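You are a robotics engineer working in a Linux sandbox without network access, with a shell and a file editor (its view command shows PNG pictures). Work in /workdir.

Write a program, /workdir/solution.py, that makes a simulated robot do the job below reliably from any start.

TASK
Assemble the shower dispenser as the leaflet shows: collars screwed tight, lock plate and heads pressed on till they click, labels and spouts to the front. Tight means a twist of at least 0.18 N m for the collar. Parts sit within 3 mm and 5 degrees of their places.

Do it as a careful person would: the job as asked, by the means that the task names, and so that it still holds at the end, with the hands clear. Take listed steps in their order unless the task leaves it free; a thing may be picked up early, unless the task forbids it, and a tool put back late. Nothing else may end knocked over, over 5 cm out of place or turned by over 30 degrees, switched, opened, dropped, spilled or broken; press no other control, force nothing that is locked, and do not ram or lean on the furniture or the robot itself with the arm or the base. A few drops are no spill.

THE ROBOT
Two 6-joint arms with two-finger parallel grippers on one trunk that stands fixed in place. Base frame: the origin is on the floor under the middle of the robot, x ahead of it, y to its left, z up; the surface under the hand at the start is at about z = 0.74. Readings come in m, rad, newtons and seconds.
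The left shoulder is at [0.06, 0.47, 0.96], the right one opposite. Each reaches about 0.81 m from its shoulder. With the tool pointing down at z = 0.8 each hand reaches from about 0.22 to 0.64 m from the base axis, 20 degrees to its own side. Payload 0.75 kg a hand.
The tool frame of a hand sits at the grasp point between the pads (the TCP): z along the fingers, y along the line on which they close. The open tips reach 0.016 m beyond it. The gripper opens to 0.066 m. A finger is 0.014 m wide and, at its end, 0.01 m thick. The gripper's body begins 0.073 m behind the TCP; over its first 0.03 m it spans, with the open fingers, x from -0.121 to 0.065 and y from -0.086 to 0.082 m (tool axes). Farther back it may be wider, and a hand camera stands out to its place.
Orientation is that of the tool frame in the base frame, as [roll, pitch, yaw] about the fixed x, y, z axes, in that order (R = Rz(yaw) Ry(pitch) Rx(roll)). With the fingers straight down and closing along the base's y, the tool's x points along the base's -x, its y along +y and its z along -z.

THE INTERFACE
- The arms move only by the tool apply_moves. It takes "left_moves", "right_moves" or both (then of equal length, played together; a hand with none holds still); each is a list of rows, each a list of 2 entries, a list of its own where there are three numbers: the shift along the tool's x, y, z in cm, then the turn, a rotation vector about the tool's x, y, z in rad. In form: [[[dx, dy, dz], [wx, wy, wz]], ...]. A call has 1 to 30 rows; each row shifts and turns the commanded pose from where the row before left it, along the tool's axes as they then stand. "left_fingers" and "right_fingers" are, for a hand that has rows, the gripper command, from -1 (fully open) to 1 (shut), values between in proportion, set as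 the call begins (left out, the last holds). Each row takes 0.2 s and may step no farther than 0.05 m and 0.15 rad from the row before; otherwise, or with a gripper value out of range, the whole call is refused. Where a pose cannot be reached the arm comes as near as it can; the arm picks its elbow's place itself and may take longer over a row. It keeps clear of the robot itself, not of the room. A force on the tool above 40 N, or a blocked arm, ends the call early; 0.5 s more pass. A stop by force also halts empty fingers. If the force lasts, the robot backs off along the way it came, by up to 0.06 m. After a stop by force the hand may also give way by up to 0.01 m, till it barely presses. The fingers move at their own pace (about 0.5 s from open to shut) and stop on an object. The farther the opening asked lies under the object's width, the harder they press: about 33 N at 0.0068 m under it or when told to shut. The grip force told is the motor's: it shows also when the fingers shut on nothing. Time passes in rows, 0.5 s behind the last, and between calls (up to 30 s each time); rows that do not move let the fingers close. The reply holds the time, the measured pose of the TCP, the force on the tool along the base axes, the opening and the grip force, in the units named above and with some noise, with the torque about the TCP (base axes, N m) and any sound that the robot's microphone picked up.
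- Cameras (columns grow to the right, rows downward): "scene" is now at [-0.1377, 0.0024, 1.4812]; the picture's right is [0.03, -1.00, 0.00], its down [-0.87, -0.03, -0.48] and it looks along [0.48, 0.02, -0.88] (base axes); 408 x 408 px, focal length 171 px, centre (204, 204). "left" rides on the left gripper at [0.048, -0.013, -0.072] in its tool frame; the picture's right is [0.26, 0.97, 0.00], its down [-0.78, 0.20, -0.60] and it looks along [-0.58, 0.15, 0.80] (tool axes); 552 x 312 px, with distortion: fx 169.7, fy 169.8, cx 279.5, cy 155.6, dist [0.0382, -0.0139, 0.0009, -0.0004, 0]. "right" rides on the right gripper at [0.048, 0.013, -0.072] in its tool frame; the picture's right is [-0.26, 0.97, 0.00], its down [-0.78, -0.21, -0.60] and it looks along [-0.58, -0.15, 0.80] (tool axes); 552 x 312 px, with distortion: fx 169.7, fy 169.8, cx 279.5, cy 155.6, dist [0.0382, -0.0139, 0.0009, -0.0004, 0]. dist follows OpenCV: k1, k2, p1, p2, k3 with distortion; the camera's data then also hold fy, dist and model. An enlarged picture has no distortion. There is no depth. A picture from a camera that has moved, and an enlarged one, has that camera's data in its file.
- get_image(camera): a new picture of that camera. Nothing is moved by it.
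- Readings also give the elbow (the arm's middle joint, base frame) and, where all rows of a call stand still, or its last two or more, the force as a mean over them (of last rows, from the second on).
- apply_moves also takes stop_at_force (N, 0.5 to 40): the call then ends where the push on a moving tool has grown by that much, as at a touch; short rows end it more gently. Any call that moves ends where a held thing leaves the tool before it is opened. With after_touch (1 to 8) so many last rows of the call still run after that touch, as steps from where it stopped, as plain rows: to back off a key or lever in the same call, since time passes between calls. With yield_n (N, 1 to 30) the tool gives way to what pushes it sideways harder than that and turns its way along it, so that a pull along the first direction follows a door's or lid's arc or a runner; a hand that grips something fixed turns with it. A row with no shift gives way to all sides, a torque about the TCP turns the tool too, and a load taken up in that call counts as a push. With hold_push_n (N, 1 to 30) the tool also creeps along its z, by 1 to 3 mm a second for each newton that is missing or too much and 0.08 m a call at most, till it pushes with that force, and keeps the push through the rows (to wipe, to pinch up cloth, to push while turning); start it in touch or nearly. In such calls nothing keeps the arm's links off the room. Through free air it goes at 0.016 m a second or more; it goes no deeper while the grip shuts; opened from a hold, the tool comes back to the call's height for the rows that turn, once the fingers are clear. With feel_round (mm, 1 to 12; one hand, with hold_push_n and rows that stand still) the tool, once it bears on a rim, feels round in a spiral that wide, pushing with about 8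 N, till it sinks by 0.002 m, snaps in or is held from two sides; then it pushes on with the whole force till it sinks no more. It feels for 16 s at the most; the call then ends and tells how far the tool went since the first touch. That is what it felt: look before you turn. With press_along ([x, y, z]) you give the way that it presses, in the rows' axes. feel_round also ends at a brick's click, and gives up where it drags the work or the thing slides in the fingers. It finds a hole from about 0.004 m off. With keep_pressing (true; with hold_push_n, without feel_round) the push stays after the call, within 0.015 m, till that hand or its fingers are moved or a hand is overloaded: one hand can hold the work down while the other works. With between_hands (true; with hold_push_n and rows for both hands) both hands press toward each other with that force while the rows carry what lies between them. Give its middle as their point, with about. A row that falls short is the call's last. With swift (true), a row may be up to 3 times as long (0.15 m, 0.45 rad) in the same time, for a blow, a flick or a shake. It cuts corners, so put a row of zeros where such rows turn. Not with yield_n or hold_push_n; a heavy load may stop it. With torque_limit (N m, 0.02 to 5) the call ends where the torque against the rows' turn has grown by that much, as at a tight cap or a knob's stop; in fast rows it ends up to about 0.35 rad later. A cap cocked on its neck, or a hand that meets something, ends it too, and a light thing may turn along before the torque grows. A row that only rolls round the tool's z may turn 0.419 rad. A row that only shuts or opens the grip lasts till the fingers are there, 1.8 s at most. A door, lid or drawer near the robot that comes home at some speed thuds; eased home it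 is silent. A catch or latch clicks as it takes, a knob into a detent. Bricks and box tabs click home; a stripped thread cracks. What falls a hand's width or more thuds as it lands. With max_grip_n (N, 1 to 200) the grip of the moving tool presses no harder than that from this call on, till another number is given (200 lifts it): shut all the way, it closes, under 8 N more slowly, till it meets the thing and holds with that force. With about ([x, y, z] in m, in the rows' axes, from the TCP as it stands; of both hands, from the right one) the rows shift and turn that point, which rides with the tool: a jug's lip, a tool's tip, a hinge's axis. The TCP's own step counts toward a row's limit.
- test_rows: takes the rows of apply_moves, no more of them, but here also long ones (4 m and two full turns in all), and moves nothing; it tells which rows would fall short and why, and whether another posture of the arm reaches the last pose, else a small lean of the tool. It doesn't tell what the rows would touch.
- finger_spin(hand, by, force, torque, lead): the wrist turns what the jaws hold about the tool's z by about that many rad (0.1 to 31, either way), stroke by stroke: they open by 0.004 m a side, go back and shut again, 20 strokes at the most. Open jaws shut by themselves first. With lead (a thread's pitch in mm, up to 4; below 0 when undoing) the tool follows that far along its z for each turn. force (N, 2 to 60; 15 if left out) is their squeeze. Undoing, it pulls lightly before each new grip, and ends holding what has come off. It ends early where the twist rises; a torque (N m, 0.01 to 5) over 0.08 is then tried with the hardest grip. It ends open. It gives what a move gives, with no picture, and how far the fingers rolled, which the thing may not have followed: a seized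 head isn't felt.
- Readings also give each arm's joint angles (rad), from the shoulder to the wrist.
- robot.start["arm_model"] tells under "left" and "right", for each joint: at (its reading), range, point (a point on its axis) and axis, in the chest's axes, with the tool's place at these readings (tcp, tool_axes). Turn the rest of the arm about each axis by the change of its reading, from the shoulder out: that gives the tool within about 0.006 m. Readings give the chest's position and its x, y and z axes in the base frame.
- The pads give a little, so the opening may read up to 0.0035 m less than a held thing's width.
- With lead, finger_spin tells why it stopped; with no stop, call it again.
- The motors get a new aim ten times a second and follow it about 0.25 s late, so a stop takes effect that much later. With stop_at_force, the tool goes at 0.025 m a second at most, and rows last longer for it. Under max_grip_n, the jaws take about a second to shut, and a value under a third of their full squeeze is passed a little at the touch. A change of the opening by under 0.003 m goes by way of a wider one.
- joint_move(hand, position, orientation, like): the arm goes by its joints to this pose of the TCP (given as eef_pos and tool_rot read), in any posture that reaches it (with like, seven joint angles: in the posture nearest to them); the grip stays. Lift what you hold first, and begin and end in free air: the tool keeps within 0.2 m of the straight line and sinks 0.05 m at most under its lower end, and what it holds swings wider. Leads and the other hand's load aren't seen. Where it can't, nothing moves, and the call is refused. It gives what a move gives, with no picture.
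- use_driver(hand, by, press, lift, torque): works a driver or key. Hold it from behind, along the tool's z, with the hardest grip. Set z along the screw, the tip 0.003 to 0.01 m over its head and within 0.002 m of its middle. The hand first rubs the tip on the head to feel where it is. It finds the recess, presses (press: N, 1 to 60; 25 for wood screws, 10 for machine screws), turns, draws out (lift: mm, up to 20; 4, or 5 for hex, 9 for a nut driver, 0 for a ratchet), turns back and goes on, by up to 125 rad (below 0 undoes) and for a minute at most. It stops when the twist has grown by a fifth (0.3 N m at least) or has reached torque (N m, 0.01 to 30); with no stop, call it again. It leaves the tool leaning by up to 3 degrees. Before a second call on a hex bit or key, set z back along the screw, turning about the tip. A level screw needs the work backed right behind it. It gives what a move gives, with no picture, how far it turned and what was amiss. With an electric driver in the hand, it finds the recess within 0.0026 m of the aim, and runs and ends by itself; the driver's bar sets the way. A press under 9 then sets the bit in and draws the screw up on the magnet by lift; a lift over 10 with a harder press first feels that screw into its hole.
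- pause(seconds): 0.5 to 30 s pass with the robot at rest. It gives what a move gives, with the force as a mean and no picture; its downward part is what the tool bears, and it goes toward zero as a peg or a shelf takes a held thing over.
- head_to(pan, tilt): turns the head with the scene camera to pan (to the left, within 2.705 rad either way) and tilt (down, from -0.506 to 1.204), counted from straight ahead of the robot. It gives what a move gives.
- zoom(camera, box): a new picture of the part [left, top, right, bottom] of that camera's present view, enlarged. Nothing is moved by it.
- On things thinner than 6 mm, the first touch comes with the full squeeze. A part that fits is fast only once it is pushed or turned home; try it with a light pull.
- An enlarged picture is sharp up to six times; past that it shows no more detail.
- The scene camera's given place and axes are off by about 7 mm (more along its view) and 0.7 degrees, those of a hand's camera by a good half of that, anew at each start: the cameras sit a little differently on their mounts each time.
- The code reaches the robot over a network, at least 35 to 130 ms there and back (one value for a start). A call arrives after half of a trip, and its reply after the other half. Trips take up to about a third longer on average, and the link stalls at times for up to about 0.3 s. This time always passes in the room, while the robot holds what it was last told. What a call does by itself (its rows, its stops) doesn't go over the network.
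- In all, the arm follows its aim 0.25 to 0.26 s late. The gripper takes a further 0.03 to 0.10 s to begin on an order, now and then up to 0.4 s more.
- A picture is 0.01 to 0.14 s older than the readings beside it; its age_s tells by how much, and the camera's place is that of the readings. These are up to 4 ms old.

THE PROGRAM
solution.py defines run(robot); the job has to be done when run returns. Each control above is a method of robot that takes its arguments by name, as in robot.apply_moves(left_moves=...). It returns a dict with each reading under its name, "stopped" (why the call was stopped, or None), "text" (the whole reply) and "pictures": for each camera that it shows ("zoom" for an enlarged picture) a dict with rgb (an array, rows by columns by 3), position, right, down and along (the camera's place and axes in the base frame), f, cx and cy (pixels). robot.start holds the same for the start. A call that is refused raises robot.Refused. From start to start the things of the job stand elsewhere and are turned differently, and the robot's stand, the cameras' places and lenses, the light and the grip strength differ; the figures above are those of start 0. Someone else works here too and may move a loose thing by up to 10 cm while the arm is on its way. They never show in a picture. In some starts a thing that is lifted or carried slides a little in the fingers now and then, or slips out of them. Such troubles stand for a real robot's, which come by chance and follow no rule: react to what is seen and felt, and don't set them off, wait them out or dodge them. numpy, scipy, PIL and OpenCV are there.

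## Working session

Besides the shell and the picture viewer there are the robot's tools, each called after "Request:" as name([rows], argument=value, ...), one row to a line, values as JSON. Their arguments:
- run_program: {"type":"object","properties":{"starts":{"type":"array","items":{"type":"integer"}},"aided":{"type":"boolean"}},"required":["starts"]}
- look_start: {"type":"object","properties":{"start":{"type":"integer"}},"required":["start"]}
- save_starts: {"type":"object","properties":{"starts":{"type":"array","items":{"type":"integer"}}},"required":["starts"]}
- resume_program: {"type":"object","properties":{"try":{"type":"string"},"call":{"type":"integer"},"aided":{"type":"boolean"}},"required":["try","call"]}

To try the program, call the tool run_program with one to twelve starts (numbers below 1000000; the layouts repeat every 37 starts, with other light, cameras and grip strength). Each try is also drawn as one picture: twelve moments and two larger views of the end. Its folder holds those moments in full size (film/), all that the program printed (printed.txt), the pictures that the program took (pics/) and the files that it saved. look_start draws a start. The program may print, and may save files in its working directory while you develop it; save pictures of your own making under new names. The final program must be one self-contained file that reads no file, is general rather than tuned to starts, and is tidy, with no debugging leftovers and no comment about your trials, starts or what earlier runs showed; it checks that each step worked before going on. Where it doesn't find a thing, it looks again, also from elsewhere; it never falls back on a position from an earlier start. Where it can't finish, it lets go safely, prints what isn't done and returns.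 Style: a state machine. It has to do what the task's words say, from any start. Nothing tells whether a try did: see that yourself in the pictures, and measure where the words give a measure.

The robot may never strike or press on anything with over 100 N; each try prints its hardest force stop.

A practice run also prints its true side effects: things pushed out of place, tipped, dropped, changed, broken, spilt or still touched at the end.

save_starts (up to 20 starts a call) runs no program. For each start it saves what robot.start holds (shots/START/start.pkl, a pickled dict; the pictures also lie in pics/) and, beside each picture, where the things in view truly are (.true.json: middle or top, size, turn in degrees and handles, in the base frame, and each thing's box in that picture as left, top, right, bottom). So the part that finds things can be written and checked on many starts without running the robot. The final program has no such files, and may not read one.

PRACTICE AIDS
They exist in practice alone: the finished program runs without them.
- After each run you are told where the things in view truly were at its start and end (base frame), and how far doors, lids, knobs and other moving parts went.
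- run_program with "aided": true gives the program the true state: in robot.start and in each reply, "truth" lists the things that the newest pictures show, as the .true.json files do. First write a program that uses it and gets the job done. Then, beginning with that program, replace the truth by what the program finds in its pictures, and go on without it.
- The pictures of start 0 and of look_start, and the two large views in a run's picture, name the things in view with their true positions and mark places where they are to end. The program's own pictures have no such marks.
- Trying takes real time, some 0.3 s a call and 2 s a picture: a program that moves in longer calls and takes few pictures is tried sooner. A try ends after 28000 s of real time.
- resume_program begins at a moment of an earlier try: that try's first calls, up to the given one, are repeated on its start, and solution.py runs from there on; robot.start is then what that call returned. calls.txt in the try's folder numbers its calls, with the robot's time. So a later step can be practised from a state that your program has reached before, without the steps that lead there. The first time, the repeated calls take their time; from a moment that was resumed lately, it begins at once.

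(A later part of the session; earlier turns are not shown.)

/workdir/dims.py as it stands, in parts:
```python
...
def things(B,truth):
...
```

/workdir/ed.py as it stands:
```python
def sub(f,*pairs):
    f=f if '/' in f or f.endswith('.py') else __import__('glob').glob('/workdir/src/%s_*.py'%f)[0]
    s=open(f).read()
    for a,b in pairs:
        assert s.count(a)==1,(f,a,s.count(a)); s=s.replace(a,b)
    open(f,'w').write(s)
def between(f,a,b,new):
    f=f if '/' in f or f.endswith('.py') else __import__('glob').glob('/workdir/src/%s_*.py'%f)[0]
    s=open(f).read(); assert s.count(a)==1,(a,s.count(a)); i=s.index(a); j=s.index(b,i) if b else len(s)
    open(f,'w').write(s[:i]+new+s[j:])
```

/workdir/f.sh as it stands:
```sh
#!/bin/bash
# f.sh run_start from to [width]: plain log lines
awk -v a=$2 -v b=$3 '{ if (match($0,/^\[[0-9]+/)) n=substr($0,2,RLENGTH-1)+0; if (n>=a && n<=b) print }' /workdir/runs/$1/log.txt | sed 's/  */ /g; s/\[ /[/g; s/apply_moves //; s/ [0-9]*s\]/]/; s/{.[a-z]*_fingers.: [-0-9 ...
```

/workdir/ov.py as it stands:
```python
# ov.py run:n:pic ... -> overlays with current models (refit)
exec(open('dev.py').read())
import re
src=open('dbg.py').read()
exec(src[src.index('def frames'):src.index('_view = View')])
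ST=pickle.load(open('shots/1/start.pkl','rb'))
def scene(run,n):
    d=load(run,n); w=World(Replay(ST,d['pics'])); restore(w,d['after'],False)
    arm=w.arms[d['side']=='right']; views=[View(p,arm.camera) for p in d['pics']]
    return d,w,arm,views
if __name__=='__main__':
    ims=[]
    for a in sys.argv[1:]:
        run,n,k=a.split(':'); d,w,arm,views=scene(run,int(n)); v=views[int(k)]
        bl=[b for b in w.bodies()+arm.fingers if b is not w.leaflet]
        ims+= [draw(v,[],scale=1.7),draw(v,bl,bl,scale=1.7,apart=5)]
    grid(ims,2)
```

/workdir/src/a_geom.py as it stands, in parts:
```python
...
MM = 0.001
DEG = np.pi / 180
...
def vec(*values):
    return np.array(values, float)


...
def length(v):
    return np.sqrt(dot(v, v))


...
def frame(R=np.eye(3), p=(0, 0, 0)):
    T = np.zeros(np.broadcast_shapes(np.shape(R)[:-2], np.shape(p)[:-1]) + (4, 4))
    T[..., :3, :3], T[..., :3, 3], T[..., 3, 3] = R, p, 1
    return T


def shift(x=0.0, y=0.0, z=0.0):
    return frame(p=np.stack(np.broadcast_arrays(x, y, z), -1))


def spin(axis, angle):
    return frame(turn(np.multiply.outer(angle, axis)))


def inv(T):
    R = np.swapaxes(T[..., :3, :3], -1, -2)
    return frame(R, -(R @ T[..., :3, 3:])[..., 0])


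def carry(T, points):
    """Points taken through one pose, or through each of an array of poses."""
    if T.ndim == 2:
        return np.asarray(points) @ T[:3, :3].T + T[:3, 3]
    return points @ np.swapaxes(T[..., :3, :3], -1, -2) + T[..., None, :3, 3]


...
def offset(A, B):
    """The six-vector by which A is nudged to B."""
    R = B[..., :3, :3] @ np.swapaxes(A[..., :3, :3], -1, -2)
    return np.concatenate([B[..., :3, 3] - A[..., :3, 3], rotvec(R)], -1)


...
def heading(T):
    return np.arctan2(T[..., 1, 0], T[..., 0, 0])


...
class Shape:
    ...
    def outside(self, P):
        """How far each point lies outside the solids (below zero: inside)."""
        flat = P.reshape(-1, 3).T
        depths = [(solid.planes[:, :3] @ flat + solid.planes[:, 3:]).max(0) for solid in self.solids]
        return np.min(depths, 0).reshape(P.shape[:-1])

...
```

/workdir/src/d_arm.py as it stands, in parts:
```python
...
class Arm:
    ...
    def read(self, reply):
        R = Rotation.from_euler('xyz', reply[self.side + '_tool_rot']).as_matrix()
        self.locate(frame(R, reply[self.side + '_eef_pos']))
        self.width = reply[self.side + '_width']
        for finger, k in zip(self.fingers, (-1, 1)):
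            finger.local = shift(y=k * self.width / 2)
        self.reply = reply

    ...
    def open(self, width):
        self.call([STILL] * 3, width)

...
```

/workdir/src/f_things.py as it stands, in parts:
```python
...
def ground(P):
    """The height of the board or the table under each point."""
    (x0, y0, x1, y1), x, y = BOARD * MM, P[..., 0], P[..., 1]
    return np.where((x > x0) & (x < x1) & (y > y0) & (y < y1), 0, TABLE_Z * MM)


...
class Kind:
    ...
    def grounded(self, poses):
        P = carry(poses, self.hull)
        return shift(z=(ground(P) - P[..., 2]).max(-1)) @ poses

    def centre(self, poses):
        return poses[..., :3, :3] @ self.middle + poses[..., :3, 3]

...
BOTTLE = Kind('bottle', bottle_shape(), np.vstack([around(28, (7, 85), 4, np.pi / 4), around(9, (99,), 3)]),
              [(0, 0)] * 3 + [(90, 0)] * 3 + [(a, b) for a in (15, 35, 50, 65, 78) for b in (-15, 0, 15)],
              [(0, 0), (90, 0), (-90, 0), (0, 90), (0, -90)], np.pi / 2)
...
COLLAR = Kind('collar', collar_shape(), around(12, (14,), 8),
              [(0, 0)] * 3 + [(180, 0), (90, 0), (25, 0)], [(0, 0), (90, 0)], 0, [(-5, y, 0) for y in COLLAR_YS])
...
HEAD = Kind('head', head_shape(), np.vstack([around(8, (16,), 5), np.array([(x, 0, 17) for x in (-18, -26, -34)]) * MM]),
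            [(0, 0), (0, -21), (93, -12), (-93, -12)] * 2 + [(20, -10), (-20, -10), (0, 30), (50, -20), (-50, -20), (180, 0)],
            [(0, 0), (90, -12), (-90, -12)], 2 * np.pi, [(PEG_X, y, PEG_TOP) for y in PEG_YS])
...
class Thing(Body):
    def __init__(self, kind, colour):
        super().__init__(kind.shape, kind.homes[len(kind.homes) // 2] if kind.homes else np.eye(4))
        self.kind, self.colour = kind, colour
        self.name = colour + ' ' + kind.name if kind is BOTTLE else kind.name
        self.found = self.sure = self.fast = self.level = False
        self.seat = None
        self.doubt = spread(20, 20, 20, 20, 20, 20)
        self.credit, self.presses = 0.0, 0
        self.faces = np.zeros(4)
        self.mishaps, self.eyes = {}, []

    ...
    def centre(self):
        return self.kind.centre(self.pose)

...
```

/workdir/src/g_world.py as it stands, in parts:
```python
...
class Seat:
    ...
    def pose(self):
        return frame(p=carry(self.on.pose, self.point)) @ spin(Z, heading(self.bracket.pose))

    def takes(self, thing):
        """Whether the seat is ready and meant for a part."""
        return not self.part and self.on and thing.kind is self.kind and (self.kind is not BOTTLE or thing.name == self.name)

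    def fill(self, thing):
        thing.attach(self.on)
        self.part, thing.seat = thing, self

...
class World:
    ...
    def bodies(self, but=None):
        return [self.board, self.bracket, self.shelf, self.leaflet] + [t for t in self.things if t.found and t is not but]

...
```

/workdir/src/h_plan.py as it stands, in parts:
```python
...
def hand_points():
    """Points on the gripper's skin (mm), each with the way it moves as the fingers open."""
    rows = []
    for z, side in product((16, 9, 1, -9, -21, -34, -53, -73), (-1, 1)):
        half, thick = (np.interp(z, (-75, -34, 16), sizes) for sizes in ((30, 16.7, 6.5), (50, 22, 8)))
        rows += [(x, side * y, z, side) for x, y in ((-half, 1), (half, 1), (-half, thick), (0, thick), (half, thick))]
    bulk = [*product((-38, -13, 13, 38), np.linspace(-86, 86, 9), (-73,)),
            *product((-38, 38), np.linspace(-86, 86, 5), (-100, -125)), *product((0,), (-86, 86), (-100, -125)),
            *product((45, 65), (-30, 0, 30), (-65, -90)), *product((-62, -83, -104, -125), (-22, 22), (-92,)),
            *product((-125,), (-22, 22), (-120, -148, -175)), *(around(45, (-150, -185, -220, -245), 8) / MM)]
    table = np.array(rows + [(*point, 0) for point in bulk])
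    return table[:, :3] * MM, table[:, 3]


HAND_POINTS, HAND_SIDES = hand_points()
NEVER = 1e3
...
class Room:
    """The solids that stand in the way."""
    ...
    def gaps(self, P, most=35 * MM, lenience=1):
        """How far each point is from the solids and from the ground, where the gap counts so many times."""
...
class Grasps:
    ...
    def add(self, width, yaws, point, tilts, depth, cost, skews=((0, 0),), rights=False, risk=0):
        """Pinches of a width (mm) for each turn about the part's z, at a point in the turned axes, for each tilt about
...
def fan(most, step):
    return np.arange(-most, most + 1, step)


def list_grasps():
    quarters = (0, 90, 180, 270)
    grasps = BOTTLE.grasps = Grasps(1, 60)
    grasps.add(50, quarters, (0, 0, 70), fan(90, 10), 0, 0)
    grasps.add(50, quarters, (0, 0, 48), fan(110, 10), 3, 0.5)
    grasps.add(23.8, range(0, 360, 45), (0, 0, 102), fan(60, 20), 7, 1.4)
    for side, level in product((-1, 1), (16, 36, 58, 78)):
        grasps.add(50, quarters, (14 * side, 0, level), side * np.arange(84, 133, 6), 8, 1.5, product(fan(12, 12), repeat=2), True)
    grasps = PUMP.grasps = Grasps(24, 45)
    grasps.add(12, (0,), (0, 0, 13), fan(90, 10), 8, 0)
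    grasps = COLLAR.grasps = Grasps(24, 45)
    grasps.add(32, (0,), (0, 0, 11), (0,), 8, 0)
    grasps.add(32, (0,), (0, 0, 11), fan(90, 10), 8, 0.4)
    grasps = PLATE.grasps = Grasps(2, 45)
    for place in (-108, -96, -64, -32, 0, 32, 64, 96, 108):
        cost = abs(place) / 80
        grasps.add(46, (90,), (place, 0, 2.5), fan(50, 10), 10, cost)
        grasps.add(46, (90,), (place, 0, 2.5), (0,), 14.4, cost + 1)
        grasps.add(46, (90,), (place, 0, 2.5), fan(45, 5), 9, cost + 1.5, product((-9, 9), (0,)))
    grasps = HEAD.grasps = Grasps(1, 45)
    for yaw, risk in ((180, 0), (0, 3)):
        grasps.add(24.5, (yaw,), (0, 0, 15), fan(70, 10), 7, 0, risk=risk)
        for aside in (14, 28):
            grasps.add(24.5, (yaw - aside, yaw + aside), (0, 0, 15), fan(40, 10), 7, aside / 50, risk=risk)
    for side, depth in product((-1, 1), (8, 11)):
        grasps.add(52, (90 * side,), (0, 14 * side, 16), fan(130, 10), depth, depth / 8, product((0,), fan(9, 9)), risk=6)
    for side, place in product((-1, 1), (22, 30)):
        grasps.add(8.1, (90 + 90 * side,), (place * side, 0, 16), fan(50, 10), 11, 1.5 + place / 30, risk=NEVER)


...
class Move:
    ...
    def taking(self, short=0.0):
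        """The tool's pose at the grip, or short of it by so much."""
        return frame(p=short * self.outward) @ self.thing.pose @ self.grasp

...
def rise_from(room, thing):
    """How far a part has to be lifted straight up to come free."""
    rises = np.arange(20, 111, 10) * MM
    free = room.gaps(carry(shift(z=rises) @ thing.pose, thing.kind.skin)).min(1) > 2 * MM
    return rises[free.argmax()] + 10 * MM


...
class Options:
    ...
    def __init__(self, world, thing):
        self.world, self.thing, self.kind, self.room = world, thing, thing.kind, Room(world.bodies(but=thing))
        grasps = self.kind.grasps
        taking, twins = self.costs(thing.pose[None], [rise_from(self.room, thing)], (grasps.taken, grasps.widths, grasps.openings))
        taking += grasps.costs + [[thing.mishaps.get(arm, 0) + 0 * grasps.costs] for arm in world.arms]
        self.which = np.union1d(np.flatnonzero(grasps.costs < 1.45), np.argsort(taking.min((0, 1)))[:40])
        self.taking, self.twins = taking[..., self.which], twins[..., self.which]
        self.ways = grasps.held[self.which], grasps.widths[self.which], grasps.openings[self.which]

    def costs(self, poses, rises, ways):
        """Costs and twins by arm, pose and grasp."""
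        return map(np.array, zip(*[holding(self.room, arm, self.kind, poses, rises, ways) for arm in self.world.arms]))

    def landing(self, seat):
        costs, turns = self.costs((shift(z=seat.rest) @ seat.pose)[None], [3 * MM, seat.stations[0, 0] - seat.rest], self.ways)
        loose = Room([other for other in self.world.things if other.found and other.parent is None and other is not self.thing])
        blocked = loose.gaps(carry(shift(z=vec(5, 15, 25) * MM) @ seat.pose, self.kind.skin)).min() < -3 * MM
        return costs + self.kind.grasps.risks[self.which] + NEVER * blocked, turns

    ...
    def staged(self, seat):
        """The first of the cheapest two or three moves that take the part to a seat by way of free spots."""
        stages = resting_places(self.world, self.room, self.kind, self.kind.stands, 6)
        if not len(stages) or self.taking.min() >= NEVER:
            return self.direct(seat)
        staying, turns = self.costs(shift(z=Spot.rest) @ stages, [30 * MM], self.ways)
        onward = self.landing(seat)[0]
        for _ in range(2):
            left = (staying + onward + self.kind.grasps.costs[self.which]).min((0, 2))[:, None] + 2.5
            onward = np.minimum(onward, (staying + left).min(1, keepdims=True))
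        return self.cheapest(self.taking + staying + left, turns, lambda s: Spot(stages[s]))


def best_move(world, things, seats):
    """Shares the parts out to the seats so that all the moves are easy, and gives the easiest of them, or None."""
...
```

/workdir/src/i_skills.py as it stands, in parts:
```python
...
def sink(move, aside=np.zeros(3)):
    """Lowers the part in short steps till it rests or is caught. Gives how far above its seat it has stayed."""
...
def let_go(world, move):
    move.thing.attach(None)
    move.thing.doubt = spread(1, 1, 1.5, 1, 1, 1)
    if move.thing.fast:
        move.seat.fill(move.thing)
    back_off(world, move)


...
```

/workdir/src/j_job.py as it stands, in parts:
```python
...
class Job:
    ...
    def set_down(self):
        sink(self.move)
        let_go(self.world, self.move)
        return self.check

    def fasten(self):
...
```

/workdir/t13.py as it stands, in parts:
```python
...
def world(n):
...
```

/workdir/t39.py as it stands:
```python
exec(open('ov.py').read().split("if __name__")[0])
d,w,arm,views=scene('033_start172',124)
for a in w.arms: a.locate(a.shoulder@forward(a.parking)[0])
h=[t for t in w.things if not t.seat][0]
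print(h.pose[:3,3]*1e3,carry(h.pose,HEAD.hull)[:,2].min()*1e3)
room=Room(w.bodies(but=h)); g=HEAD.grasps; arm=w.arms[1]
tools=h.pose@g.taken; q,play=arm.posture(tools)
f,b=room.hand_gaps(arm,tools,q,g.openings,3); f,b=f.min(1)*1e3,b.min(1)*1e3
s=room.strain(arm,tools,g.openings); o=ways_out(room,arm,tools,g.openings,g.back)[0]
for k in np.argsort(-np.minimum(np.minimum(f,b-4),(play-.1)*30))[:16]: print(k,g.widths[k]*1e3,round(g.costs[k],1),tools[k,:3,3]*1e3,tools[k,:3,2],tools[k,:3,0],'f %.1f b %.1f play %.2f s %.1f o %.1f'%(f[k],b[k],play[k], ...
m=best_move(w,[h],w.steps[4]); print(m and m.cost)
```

View /workdir/v/a.png

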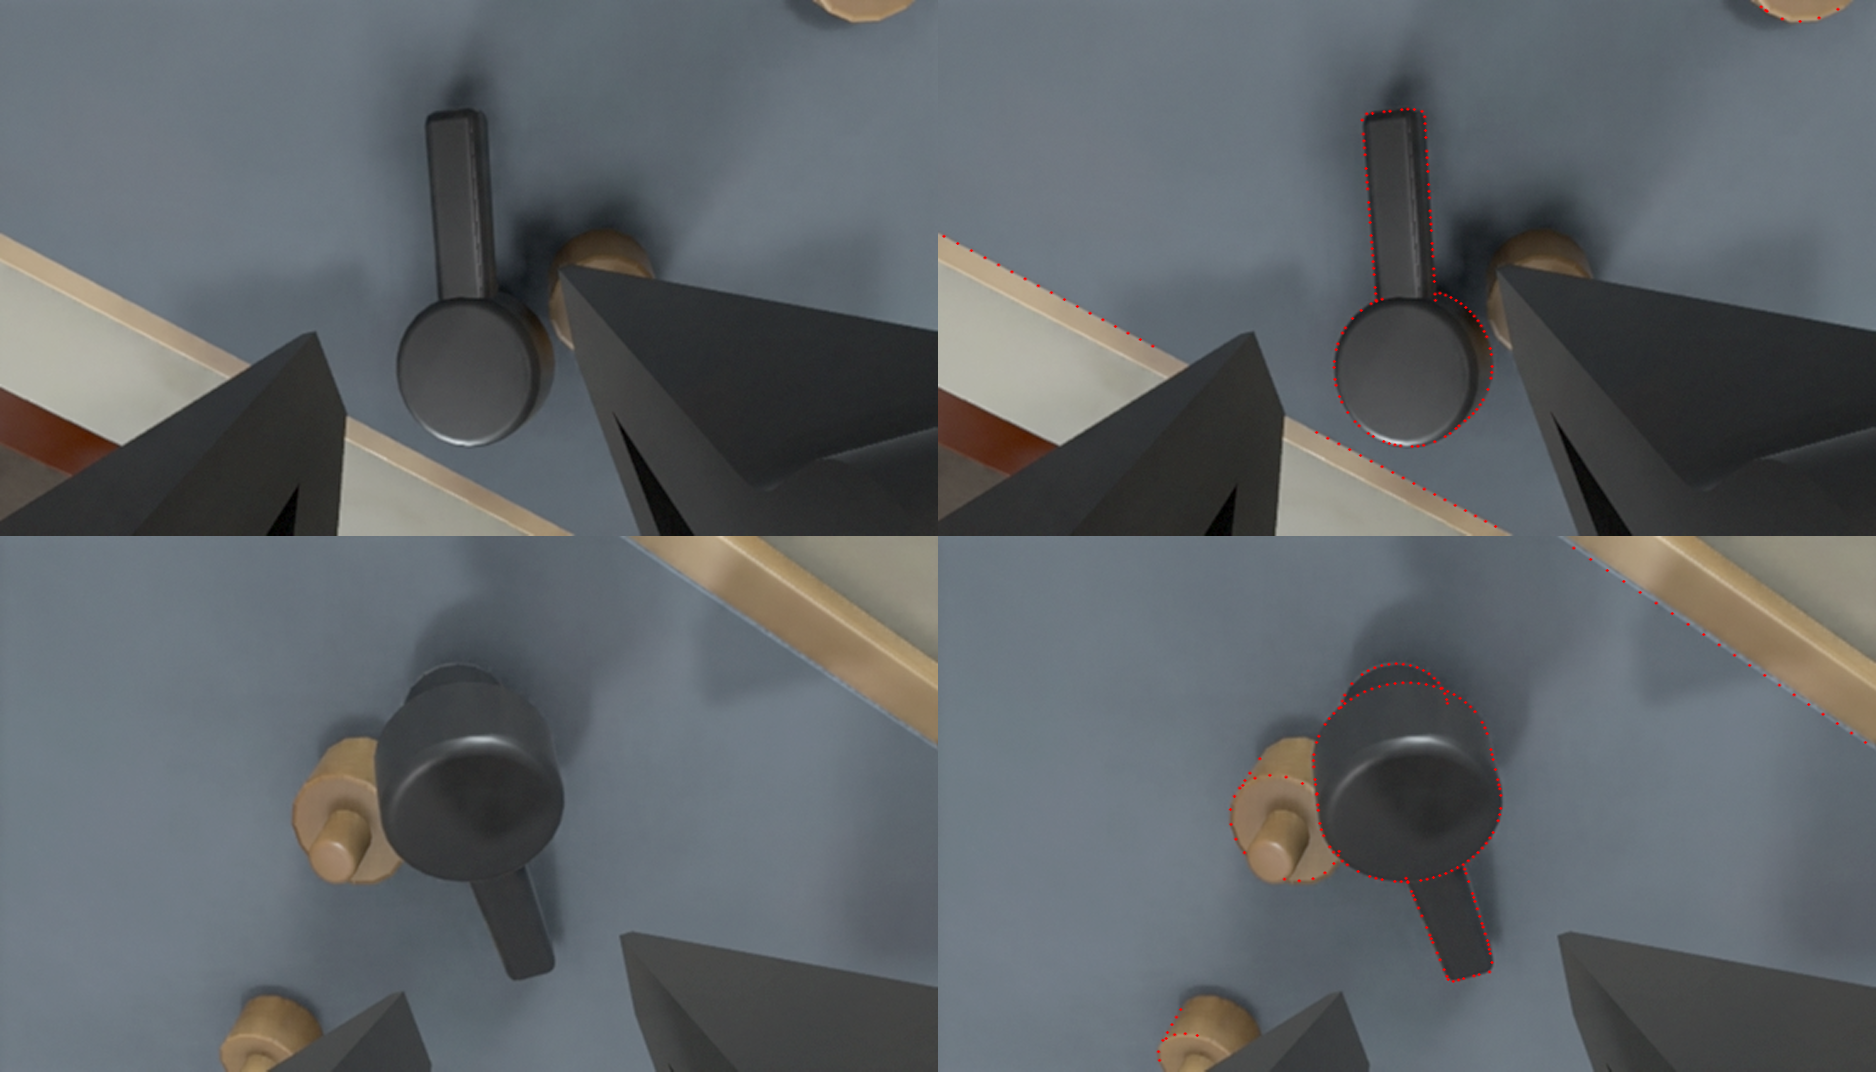

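```bash
cd /workdir; ./f.sh 033_start99 186 210 210 | grep -v "^\[[0-9]*\] [lr] [0-9]* F.* g [0-9]* *$"; for r in 033_start99 033_start82; do echo; awk '/STATE fasten/{n++} n>=4' runs/$r/log.txt | grep "MOVE\|STATE insp\|TROUBLE\|  head cr\|STATE surv" | awk '/MOVE|insp/{print prev; print $0} {if ($0 ~ /head cr/) prev=$0} /TROUBLE|surv/{print}' | grep -v "STATE insp" | cut -c1-175; done
```

```text
[188] settle True [0.4 3.2 -0.7 0.5 0.1 -0.4] -> [-0.3 -1. 0.9 -0.2 -0. -0.3]
[188] STATE set_down orange bottle
[189] glide True [-0.4 -0.7 -8. -0.2 -0. -0.3] -> [-0.3 0.7 -5. 0.3 0.1 0.2]
[190] glide True [-0.3 0.7 -10. 0.3 0.1 0.2] -> [-0.6 0.7 -3.7 0.4 0.1 0.4]
[191] glide True [-0.6 0.7 -6. 0.4 0.1 0.4] -> [-0.6 0.5 -3.9 0.4 0.2 0.3]
[192] glide True [-0.6 0.5 -8. 0.4 0.2 0.3] -> [-0.7 0.5 -3.4 0.6 0.5 0.6]
[193] glide True [-0.7 0.5 -6. 0.6 0.5 0.6] -> [-0.2 -0.1 -2.6 0.2 0.2 0.6]
[194] glide True [-0.2 -0.1 -5.7 0.2 0.2 0.6] -> [-0.1 1.2 -3.5 0.2 0.3 0.4]
[196] glide True [-0.4 0.3 60. 0. 0. 0. ] -> [1.2 0. -1.7 0.2 -0.1 0.2]
[196] STATE check orange bottle
[198] LOOK 28 left tool [78.3 8.9 132.9] moved [0. -0.1 0.5 0.1 0.2 0. ] board 0.69 186 br [-0.3 -0.5 0.3]
[198] orange bottle cr 0.93 c[80.1 8.8 53.8] yaw -100.3 lean 0.1 TRUE c[81. 9. 53.] yaw -11.0 tilt 0 err [-0.9 -0.2 0.8] 
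[198] STATE take 
[198] MOVE cost 0.62 left orange bottle orange bottle from [80.1 8.7 70.1] z [0. 0. -1.] x [0.2 1. 0. ] to [0. -64.5 78. ] z [0. 0. -1.] x [-0. 1. 0.] w 50.0
[200] arrived left [-1.4 1.9 -0.5 0.2 0.2 -0.1]
[202] LOOK 29 left tool [81.5 7.3 130.6] moved [0. 0.6 -0. -0.1 0.3 0.1] board 0.76 390 br [-0.2 -0.5 0.1]
[202] orange bottle cr 0.78 c[80.2 8.7 54.1] yaw -10.4 lean 0.2 TRUE c[81. 9. 53.] yaw -11.0 tilt 0 err [-0.8 -0.3 1.1] 
[202] settle True [-1.2 1.3 -0.2 0.2 0.1 -0.3] -> [-1.2 1.3 -0.2 0.2 0.1 -0.3]
[203] glide True [-1.2 1.4 -46.2 0.2 0.1 -0.3] -> [-0.4 -0.6 -0.8 0.3 0.1 0.1]
[205] LOOK 30 left tool [79.9 9. 84.9] moved [-0.8 -0.2 -0.3 0.2 -0.2 0.1] board 0.75 405 br [-0.1 -0.4 0.1]
[205] orange bottle cr 0.68 c[80.1 8.7 54. ] yaw -10.4 lean 0.2 TRUE c[81. 9. 53.] yaw -11.0 tilt 0 err [-0.9 -0.3 1. ] 
[205] settle True [0.2 -0.3 -0.6 0.2 0.1 -0. ] -> [0.2 -0.3 -0.6 0.2 0.1 -0. ]
[206] glide True [0.2 -0.3 -14.6 0.2 0.1 -0. ] -> [-0.6 -0.3 -7.3 0.3 0.1 -0.1]
[206] TROUBLE Trouble('the fingers have met something beside the orange bottle') 
[206] STATE recover orange bottle
[207] glide True [-0.1 0. 45. 0. 0. 0. ] -> [1.8 -1.3 10.2 -0.5 -0.5 -0.1]
[207] STATE survey orange bottle
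[210] arrived left [0. -2.8 2.8 0.5 0.7 0. ]


[808 966s] MOVE cost 0.24 right head head on the pump in the blue bottle from [ 158.8 -275.9   33.9] z [ 0.2 -0.  -1. ] x [ 1.  -0.   0.2] to [ -0.5   1.  157.3] z [ 0.2 -0.  
[852 1022s]        head cr 0.79 c[-14.    1.7 146.6] yaw -0.1 lean 1.5 TRUE c[-13.   1. 147.] yaw 0.0 tilt 0 err [-1.   0.7 -0.4] 
[852 1022s] MOVE cost 0.28 right head head on the pump in the orange bottle from [ 160.3 -335.5   34. ] z [-0. -0. -1.] x [ 1.  -0.3 -0. ] to [  0.1 -62.4 158.1] z [ 0.  0. -1
[892 1064s]        head cr 0.72 c[-13.9 -62.1 144.6] yaw -0.3 lean 0.4 TRUE c[-13. -63. 147.] yaw 0.0 tilt 1 err [-0.9  0.9 -2.4] 
[898 1071s]        head cr 0.75 c[ 172.3 -198.1    7.2] yaw -57.7 lean 24.3 TRUE c[ 173. -199.    8.] yaw -63.0 tilt 24 err [-0.7  0.9 -0.8] 
[903 1083s]        head cr 0.73 c[ 172.7 -198.6    7.6] yaw -57.7 lean 24.2 TRUE c[ 173. -199.    8.] yaw -63.0 tilt 24 err [-0.3  0.4 -0.4] 
[906 1087s]        head cr 0.82 c[ 172.8 -198.7    7.5] yaw -58.0 lean 24.1 TRUE c[ 173. -199.    8.] yaw -63.0 tilt 24 err [-0.2  0.3 -0.5] 
[909 1092s]        head cr 0.79 c[ 173.  -198.3    7.9] yaw -57.9 lean 24.4 TRUE c[ 173. -199.    8.] yaw -63.0 tilt 24 err [ 0.   0.7 -0.1] 
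[909 1092s] MOVE cost 6.64 right head STAGE from [ 171.6 -188.2   21.2] z [-0.2 -0.1 -1. ] x [ 0.5 -0.9  0. ] to [160.8 -25.7  26.3] z [ 0.1  0.3 -0.9] x [-0.2 -0.9 -0.3] w 8.
[918 1106s]        head cr 0.75 c[ 172.6 -198.4    7.3] yaw -58.0 lean 23.9 TRUE c[ 173. -199.    8.] yaw -63.0 tilt 24 err [-0.4  0.6 -0.7] 
[922 1112s]        head cr 0.73 c[ 172.8 -198.1    7.3] yaw -58.0 lean 23.9 TRUE c[ 173. -199.    8.] yaw -63.0 tilt 24 err [-0.2  0.9 -0.7] 
[931 1130s]        head cr 0.63 c[ 172.8 -198.4    7.7] yaw -58.1 lean 23.6 TRUE c[ 173. -199.    8.] yaw -63.0 tilt 24 err [-0.2  0.6 -0.3] 
[931 1130s] MOVE cost 6.52 right head STAGE from [ 171.2 -188.5   21.1] z [-0.2 -0.1 -1. ] x [-0.5  0.9  0. ] to [160.8 -25.7  26.3] z [ 0.1  0.3 -0.9] x [0.2 0.9 0.3] w 8.1
[960 1173s]        head cr 0.42 c[162.1 -27.9  10.3] yaw -99.6 lean 0.0 TRUE c[163. -28.  10.] yaw -100.0 tilt 0 err [-0.9  0.1  0.3] 
[960 1173s] MOVE cost 0.51 left head head on the pump in the green bottle from [160.2 -39.3  21.7] z [-0.1 -0.3 -0.9] x [-0.2 -0.9  0.3] to [ -1.8  63.6 157.2] z [ 0.3 -0.  -0


[814 1085s] MOVE cost 0.76 right head head on the pump in the orange bottle from [ 157.8 -335.1   33.6] z [ 0.3  0.  -0.9] x [0.9 0.  0.3] to [ -0.7 -64.7 157.3] z [ 0.3 -0.  
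[865 1148s]        head cr 0.79 c[-11.4 -64.8 146.8] yaw -0.2 lean 1.1 TRUE c[-11. -66. 147.] yaw 0.0 tilt 1 err [-0.4  1.2 -0.2] 
[865 1148s] MOVE cost 3.99 right head head on the pump in the blue bottle from [ 156.5 -215.    33.1] z [ 0.5  0.1 -0.9] x [0.8 0.2 0.5] to [ -2.1  -2.2 157.2] z [ 0.5  0.1 -0
[869 1155s]        head cr 0.81 c[ 146.1 -214.7   22.6] yaw 0.0 lean 0.1 TRUE c[ 147. -216.   22.] yaw 0.0 tilt 0 err [-0.9  1.3  0.6] 
[869 1155s] MOVE cost 5.28 right head STAGE from [ 157.9 -213.6   33.9] z [ 0.3 -0.2 -0.9] x [-0.8  0.4 -0.3] to [ -69.8 -193.3   21.6] z [-0.1  0.3 -0.9] x [ 0.4 -0.9 -0.3] w
[899 1199s]        head cr 0.74 c[ -56.1 -206.4   11.2] yaw 136.3 lean 14.0 TRUE c[ -57. -206.    8.] yaw 140.0 tilt 21 err [ 0.9 -0.4  3.2] 
[899 1199s] MOVE cost 4.35 right head STAGE from [ -62.8 -199.5   25.5] z [-0.3  0.3 -0.9] x [-0.5  0.8  0.4] to [ -61.9 -302.6   21.9] z [-0.1 -0.2 -1. ] x [-0.4 -0.9  0.2] w
[925 1239s]        head cr 0.88 c[ -60.8 -290.2   10.2] yaw -100.0 lean 0.0 TRUE c[ -60. -290.   10.] yaw -100.0 tilt 0 err [-0.8 -0.2  0.2] 
[925 1239s] MOVE cost 1.22 right head head on the pump in the blue bottle from [ -64.3 -300.6   21. ] z [ 0.2 -0.5 -0.9] x [ 0.3 -0.8  0.5] to [ -1.7  -2.4 156.9] z [ 0.4  0.2
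[957 1290s]        head cr 0.64 c[-13.2  -1.2 145.9] yaw -1.0 lean 1.8 TRUE c[-13.  -2. 146.] yaw -1.0 tilt 3 err [-0.2  0.8 -0.1] 
[957 1290s] MOVE cost 5.24 right head STAGE from [ 140.9 -271.    23.4] z [-0.1 -0.1 -1. ] x [ 1.  -0.  -0.1] to [ -70.2 -192.2   21.9] z [-0.1  0.2 -1. ] x [ 0.4 -0.9 -0.2] w
[961 1301s] STATE survey head
[961 1301s]        head cr 0.03 c[ 153.1 -266.    12.6] yaw -153.4 lean 13.8 TRUE c[  68. -279.   10.] yaw 71.0 tilt 95 err [85.1 13.   2.6] 
[978 1324s]        head cr 0.85 c[  68.  -278.1    9.3] yaw -175.2 lean 94.4 TRUE c[  68. -279.   10.] yaw 71.0 tilt 95 err [ 0.   0.9 -0.7] 
[978 1324s] MOVE cost 15.86 right head STAGE from [  68.9 -284.7   19.8] z [-0.   0.1 -1. ] x [-0.1  1.   0.1] to [ -62.6 -284.8   20.2] z [ 0.  0. -1.] x [ 0.3 -0.9  0. ] w 5
[1005 1365s]        head cr 0.82 c[ -60.4 -287.8   10.3] yaw 21.0 lean 95.6 TRUE c[ -60. -288.   10.] yaw -93.0 tilt 95 err [-0.4  0.2  0.3] 
[1005 1365s] MOVE cost 11.80 right head head on the pump in the green bottle from [ -64.9 -279.7   16.8] z [ 0.3 -0.3 -0.9] x [ 0.3 -0.9  0.4] to [-11.4  57.5 154.8] z [ 0.   
```

```bash
cd /workdir; cat > t40.py <<'EOF'
exec(open('ov.py').read().split("if __name__")[0])
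d,w,arm,views=scene('033_start99',30)
t=w.things[2]; tool=shift(z=-.0073)@arm.pose()
P=carry(tool,HAND_POINTS+np.outer(HAND_SIDES*.033,Y))
for b in w.bodies():
    g=b.shape.outside(carry(inv(b.pose),P)); k=g.argmin()
    if g[k]<.025: print(getattr(b,'name','fixed'),g[k]*1e3,HAND_POINTS[k]*1e3,P[k]*1e3)
print(carry(tool,vec(0,0,0))*1e3, arm.q, [ (x['name'],(vec(*x['centre'])-d['B'])*1e3) for x in d['truth']])
EOF
python t40.py; ./f.sh 033_start99 205 208 210; python ov.py 033_start99:30:0
```

```text
green bottle 7.758497538648209 [ 14.05 -18.36 -21.  ] [31.55 32.24 98.4 ]
blue bottle 3.217140841181347 [-14.05 -18.36 -21.  ] [26.47  4.61 98.42]
orange bottle 9.683915893052804 [ 14.05   1.   -21.  ] [115.51  16.8   98.54]
[79.56  9.11 77.5 ] [-0.95  0.75  1.18  0.06  1.22  0.84] [('shampoo bottle', array([ 1., 63., 61.])), ('pump', array([170., 300.,  66.])), ('conditioner bottle', array([ 0., -1., 61.])), ('pump', array([170., 240.,  66.])), ('body wash bottle', array([81.,  9., 53.])), ('pump', array([170., 180.,  66.])), ('collar', array([  -5., -195.,    8.])), ('pump head', array([ 173., -199.,    8.])), ('collar', array([  -5., -255.,    8.])), ('pump head', array([ 146., -275.,   22.])), ('collar', array([  -5., -315.,    8.])), ('pump head', array([ 146., -335.,   22.])), ('lock plate', array([165., -30.,  16.])), ('dispenser parts board', array([70.,  0., 42.])), ('dispenser bracket', array([ 0.,  0., 56.])), ('leaflet', array([395.,  -6., 123.]))]
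[205] LOOK 30 left tool [79.9 9. 84.9] moved [-0.8 -0.2 -0.3 0.2 -0.2 0.1] board 0.75 405 br [-0.1 -0.4 0.1]
[205] orange bottle cr 0.68 c[80.1 8.7 54. ] yaw -10.4 lean 0.2 TRUE c[81. 9. 53.] yaw -11.0 tilt 0 err [-0.9 -0.3 1. ] 
[205] settle True [0.2 -0.3 -0.6 0.2 0.1 -0. ] -> [0.2 -0.3 -0.6 0.2 0.1 -0. ]
[206] l 3 F [-7.6 10.2 11.6] M -0.01 w 65.9 g 0 
[206] glide True [0.2 -0.3 -14.6 0.2 0.1 -0. ] -> [-0.6 -0.3 -7.3 0.3 0.1 -0.1]
[206] TROUBLE Trouble('the fingers have met something beside the orange bottle') 
[206] STATE recover orange bottle
[207] l 7 F [1.2 -1.2 -7.6] M 0.08 w 65.9 g 0 
[207] glide True [-0.1 0. 45. 0. 0. 0. ] -> [1.8 -1.3 10.2 -0.5 -0.5 -0.1]
[207] STATE survey orange bottle
[208] l 10 F [15.6 -8.8 3.7] M -0.04 w 65.9 g 0 
```

View /workdir/v/a.png

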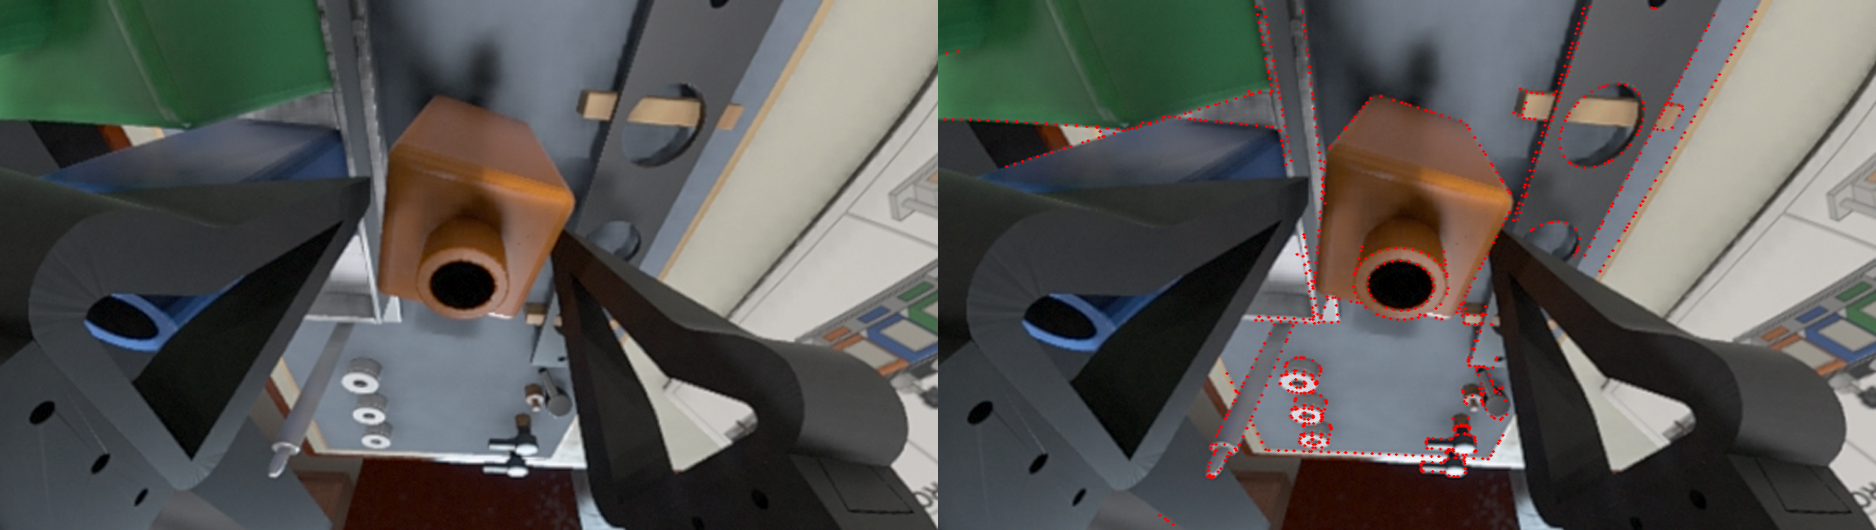

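```bash
cd /workdir; cat > /tmp/e3.py <<'EOF'
from ed import *
sub('h',("(50, 22, 8)))","(50, 25, 8.5)))"),
("""*product((-62, -83, -104, -125), (-22, 22), (-92,)),
            *product((-125,), (-22, 22), (-120, -148, -175)), *(around""","""*product((-62, -83, -104, -125), (-22, 22), (-92,)),
            *product((-125,), (-22, 0, 22), range(-106, -177, -14)), *(around"""),
("""    for side, place in product((-1, 1), (22, 30)):
        grasps.add(8.1, (90 + 90 * side,), (place * side, 0, 16), fan(50, 10), 11, 1.5 + place / 30, risk=NEVER)
""","""    rolls = list(product(fan(14, 14), (0,)))
    for yaw, aside in product((0, 180), fan(38, 19)):
        grasps.add(24.5, (yaw + aside,), (0, 0, 15), fan(45, 15), 12, 1.5 + abs(aside) / 50, rolls, True, NEVER)
    for side, place, depth in product((-1, 1), (22, 27, 32), (11, 14)):
        grasps.add(8.1, (90 + 90 * side,), (place * side, 0, 16), fan(45, 15), depth, 1.5 + place / 30, rolls, True, NEVER)
"""),
("""        taking, twins = self.costs(thing.pose[None], [rise_from(self.room, thing)], (grasps.taken, grasps.widths, grasps.openings))
        taking += grasps.costs + [[thing.mishaps.get(arm, 0) + 0 * grasps.costs] for arm in world.arms]
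        self.which = np.union1d(np.flatnonzero(grasps.costs < 1.45), np.argsort(taking.min((0, 1)))[:40])
        self.taking, self.twins = taking[..., self.which], twins[..., self.which]
""","""        taking, twins = self.costs(thing.pose[None], [rise_from(self.room, thing)], (grasps.taken, grasps.widths, grasps.openings))
        gripping = np.array([[grasps.costs + thing.mishaps.get(arm, 0)] for arm in world.arms])
        self.which = np.union1d(np.flatnonzero(grasps.costs < 1.45), np.argsort((taking + gripping).min((0, 1)))[:40])
        self.taking, self.twins, self.gripping = (table[..., self.which] for table in (taking + gripping, twins, gripping))
"""),
('''        """The first of the cheapest two or three moves that take the part to a seat by way of free spots."""''',
'''        """The first of the cheapest two or three moves that take the part to a seat by way of free spots, rather
        ones where it has not been before."""'''),
("""            left = (staying + onward + self.kind.grasps.costs[self.which]).min((0, 2))[:, None] + 2.5
""","""            left = (staying + onward + self.gripping).min((0, 2))[:, None] + 2.5 + stale
"""),
("""        onward = self.landing(seat)[0]
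        for _ in range(2):
""","""        onward, stale = self.landing(seat)[0], 0
        for visit in self.thing.visits + [self.thing.pose]:
            stale += 2 * (length(offset(stages, visit) * vec(25, 25, 25, 2, 2, 2)) < 1)[:, None] + 0.3 * bool(self.thing.visits)
        for _ in range(2):
"""))
sub('f',("self.mishaps, self.eyes = {}, []","self.mishaps, self.eyes, self.visits = {}, [], []"))
sub('j',("""        sink(self.move)
        let_go(self.world, self.move)
""","""        sink(self.move)
        let_go(self.world, self.move)
        self.thing.visits.append(self.move.seat.pose)
"""))
EOF
python /tmp/e3.py; sed -i 's/            stale += 2 \* (length/            stale = stale + 2 * (length/' src/h_plan.py
cat > t41.py <<'EOF'
# Monte Carlo: a loose part somewhere on the board; is there a move?
from t13 import *
import sys
rng=np.random.default_rng(int(sys.argv[2])); kind={'h':HEAD,'c':COLLAR,'b':BOTTLE}[sys.argv[1]]
for trial in range(int(sys.argv[3])):
    n=rng.choice([1,4,5,10,13,20,22,23,26,30,32,35]); w,B=world(n)
    k={HEAD:4,COLLAR:2,BOTTLE:0}[kind]
    for step in w.steps[:k]:
        for s in step:
            t=[t for t in w.things if not t.seat and s.takes(t)][0]; t.local=s.pose; t.found=t.sure=True; s.fill(t)
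    last=rng.integers(3)
    for s in w.steps[k][:last]+w.steps[k][last+1:]:
        t=[t for t in w.things if not t.seat and s.takes(t)][0]; t.local=s.pose; t.found=t.sure=True; s.fill(t)
    h=[t for t in w.things if t.kind is kind and not t.seat][0]; h.found=h.sure=True
    rests={HEAD:[(0,0),(0,-21),(0,-21),(12,-21),(-12,-21),(93,-12),(-93,-12)],COLLAR:[(0,0)],BOTTLE:[(0,0)]}[kind]
    room=Room(w.bodies(but=h))
    while 1:
        a,b=rests[rng.integers(len(rests))]
        p=vec(rng.uniform(-70,215),rng.uniform(-370,100) if kind is not BOTTLE else rng.uniform(-100,370),0)*MM
        h.local=kind.grounded(frame(p=p)@spin(Z,rng.uniform(-3.2,3.2))@spin(Y,b*DEG)@spin(X,a*DEG)@shift(*-kind.middle))
        P=carry(h.local,kind.shape.table[:,:3]); g=room.gaps(P+1*MM*Z,lenience=100).min()
        if 0<g<(.008 if trial%3 else 1) and ground(P).min()==0: break
    out='%d %s rest %s hd %d gap %.0f seat %d:'%(n,h.centre[:2]*1e3,(a,b),heading(h.pose)/DEG,g*1e3,last); t0=time.time()
    for i in range(5):
        m=best_move(w,[h],w.steps[k])
        if not m: out+=' NONE'; break
        out+=' %s%.1f/%.0f'%(m.arm.side[0],m.cost,m.width*1e3)
        if isinstance(m.seat,Seat): break
        h.local=m.seat.pose; h.visits.append(h.local)
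    print(out,'%.0fs'%(time.time()-t0),flush=True)
EOF
python t39.py | tail -1; (timeout 500 python t41.py h 1 40 > /tmp/a.txt 2>&1 &); timeout 500 python t41.py h 2 40 > /tmp/b.txt 2>&1; cat /tmp/a.txt /tmp/b.txt
```

```text
6.388349057836982
20 [ -31.8  -180.54] rest (0, 0) hd -108 gap 35 seat 1: r4.4/24 r1.4/24 5s
20 [ 143.85 -238.21] rest (0, -21) hd -5 gap 4 seat 1: r6.3/8 r1.4/24 7s
4 [-52.23 -68.58] rest (-93, -12) hd 129 gap 5 seat 2: NONE 1s
20 [ 144.61 -300.48] rest (-12, -21) hd 117 gap 2 seat 0: r6.4/24 l1.3/24 6s
22 [ 165.26 -292.68] rest (93, -12) hd -45 gap 3 seat 0: r11.6/52 r7.4/52 l0.4/24 12s
30 [  27.41 -114.48] rest (0, 0) hd -111 gap 0 seat 0: r5.8/24 r0.9/24 5s
30 [  -0.68 -249.27] rest (-93, -12) hd -156 gap 35 seat 2: r11.5/52 5s
32 [ 128.9  -309.52] rest (-93, -12) hd -45 gap 6 seat 0: NONE 1s
30 [  38.73 -133.21] rest (93, -12) hd -177 gap 5 seat 0: NONE 1s
5 [102.62   8.84] rest (0, -21) hd 47 gap 10 seat 1: l7.3/24 l0.3/24 6s
20 [ 153.09 -251.9 ] rest (0, -21) hd -155 gap 5 seat 1: r5.6/24 r1.4/24 7s
10 [202.83  78.45] rest (0, -21) hd 108 gap 8 seat 2: l7.1/8 r0.1/24 7s
13 [ 197.54 -359.37] rest (-12, -21) hd -140 gap 22 seat 2: r0.7/24 0s
32 [-43.33 -88.22] rest (0, -21) hd -87 gap 1 seat 1: NONE 1s
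23 [ 144.71 -211.21] rest (12, -21) hd -134 gap 2 seat 0: r3.7/24 r0.7/24 9s
35 [ -37.75 -151.01] rest (0, 0) hd -149 gap 16 seat 0: r6.2/52 r0.7/24 6s
26 [114.03  75.05] rest (0, -21) hd -55 gap 8 seat 1: NONE 1s
35 [165.86  11.99] rest (-12, -21) hd 155 gap 6 seat 2: r5.3/24 r0.4/24 8s
1 [ -24.22 -162.29] rest (-12, -21) hd -22 gap 28 seat 0: r3.9/24 0s
4 [127.02  21.53] rest (0, -21) hd -52 gap 5 seat 1: l3.6/24 1s
35 [ -41.37 -145.99] rest (12, -21) hd 51 gap 5 seat 0: r8.4/24 r0.6/24 7s
22 [  45.71 -229.09] rest (93, -12) hd 115 gap 35 seat 1: r11.5/52 r7.4/52 l0.4/24 13s
35 [191.48  32.28] rest (0, 0) hd -102 gap 0 seat 1: r0.4/24 0s
5 [151.68  66.92] rest (0, 0) hd 136 gap 2 seat 0: l5.6/24 5s
22 [155.66 -52.59] rest (0, 0) hd -28 gap 23 seat 2: l1.4/24 0s
32 [ -40.8  -123.76] rest (-93, -12) hd 130 gap 3 seat 0: NONE 1s
13 [ 56.79 -97.2 ] rest (93, -12) hd 115 gap 4 seat 1: NONE 1s
26 [ -42.09 -128.78] rest (12, -21) hd 106 gap 1 seat 0: r7.1/8 r0.3/24 5s
32 [ 117.37 -105.74] rest (12, -21) hd -128 gap 0 seat 0: r9.4/24 r1.8/24 5s
10 [104.91  19.8 ] rest (-12, -21) hd 0 gap 5 seat 2: r5.8/24 r0.0/24 7s
4 [ 168.03 -189.01] rest (0, -21) hd 173 gap 7 seat 2: r1.6/24 0s
32 [ 148.28 -178.62] rest (-12, -21) hd -111 gap 8 seat 2: r4.7/24 r0.1/24 6s
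35 [ 167.4  -323.28] rest (0, -21) hd -18 gap 1 seat 0: r1.2/24 0s
22 [ 60.17 -55.72] rest (93, -12) hd 147 gap 3 seat 1: NONE 1s
5 [ 156.22 -345.22] rest (-93, -12) hd 174 gap 0 seat 2: r11.3/52 5s
30 [57.28  8.15] rest (0, 0) hd 118 gap 4 seat 1: NONE 1s
30 [62.69 14.6 ] rest (-93, -12) hd -140 gap 6 seat 1: NONE 1s
4 [108.55 -44.39] rest (93, -12) hd 143 gap 35 seat 2: NONE 6s
23 [  -0.63 -149.89] rest (0, -21) hd -53 gap 7 seat 2: r2.3/24 0s
32 [117.86  68.35] rest (12, -21) hd -53 gap 2 seat 2: l6.6/24 l2.1/24 5s
30 [   3.26 -295.2 ] rest (0, -21) hd -117 gap 35 seat 1: r0.4/24 0s
32 [ 142.5  -358.34] rest (12, -21) hd -165 gap 4 seat 0: r4.5/24 r1.8/24 5s
35 [   7.68 -146.76] rest (-93, -12) hd -103 gap 3 seat 1: NONE 1s
35 [193.33 -65.46] rest (0, -21) hd -148 gap 11 seat 1: r2.0/24 0s
4 [ 122.44 -101.94] rest (-12, -21) hd 124 gap 1 seat 0: r7.1/24 l2.0/24 7s
1 [58.82 29.99] rest (-93, -12) hd -119 gap 5 seat 1: NONE 1s
4 [ 138.53 -238.44] rest (0, -21) hd 113 gap 6 seat 1: r2.8/24 1s
26 [ 155.6  -351.13] rest (0, 0) hd -177 gap 4 seat 2: r0.4/24 0s
23 [182.01 -83.03] rest (0, -21) hd 158 gap 1 seat 1: r7.0/24 r0.0/24 7s
23 [  76.84 -146.8 ] rest (0, 0) hd 26 gap 30 seat 1: r0.9/24 1s
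35 [66.64 36.89] rest (93, -12) hd -172 gap 7 seat 2: NONE 1s
30 [ 117.   -274.67] rest (93, -12) hd 159 gap 7 seat 0: NONE 1s
26 [  -7.33 -369.  ] rest (-93, -12) hd 161 gap 35 seat 2: r10.9/52 5s
4 [57.87 32.  ] rest (0, 0) hd 57 gap 7 seat 0: l7.1/24 l1.0/24 7s
5 [121.88  75.1 ] rest (0, -21) hd -71 gap 6 seat 2: l6.4/24 l2.1/24 6s
30 [  32.88 -128.6 ] rest (-12, -21) hd -3 gap 2 seat 2: r5.8/24 r0.1/24 7s
4 [ 100.46 -121.95] rest (0, 0) hd -158 gap 6 seat 2: r1.4/24 0s
10 [195.04  71.61] rest (0, -21) hd -66 gap 3 seat 0: l1.9/24 0s
30 [ -32.19 -248.47] rest (-12, -21) hd 155 gap 35 seat 0: r3.9/24 r0.9/24 6s
10 [ 159.67 -315.32] rest (-12, -21) hd 17 gap 6 seat 1: r5.7/24 r0.0/24 7s
20 [136.94 -71.23] rest (-93, -12) hd -128 gap 0 seat 0: NONE 0s
30 [180.31 -72.64] rest (12, -21) hd -158 gap 6 seat 0: r8.6/8 r0.9/24 5s
23 [ 158.07 -124.54] rest (93, -12) hd -49 gap 2 seat 1: NONE 1s
30 [ -26.16 -137.31] rest (-93, -12) hd -21 gap 4 seat 1: NONE 1s
30 [ -15.63 -175.2 ] rest (-93, -12) hd -82 gap 29 seat 0: NONE 1s
23 [171.89  62.04] rest (93, -12) hd 177 gap 7 seat 1: NONE 6s
5 [174.82   5.76] rest (0, 0) hd -104 gap 4 seat 2: l6.0/24 l0.6/24 6s
35 [64.65 54.44] rest (-12, -21) hd -17 gap 4 seat 2: r7.5/24 r0.3/24 7s
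```

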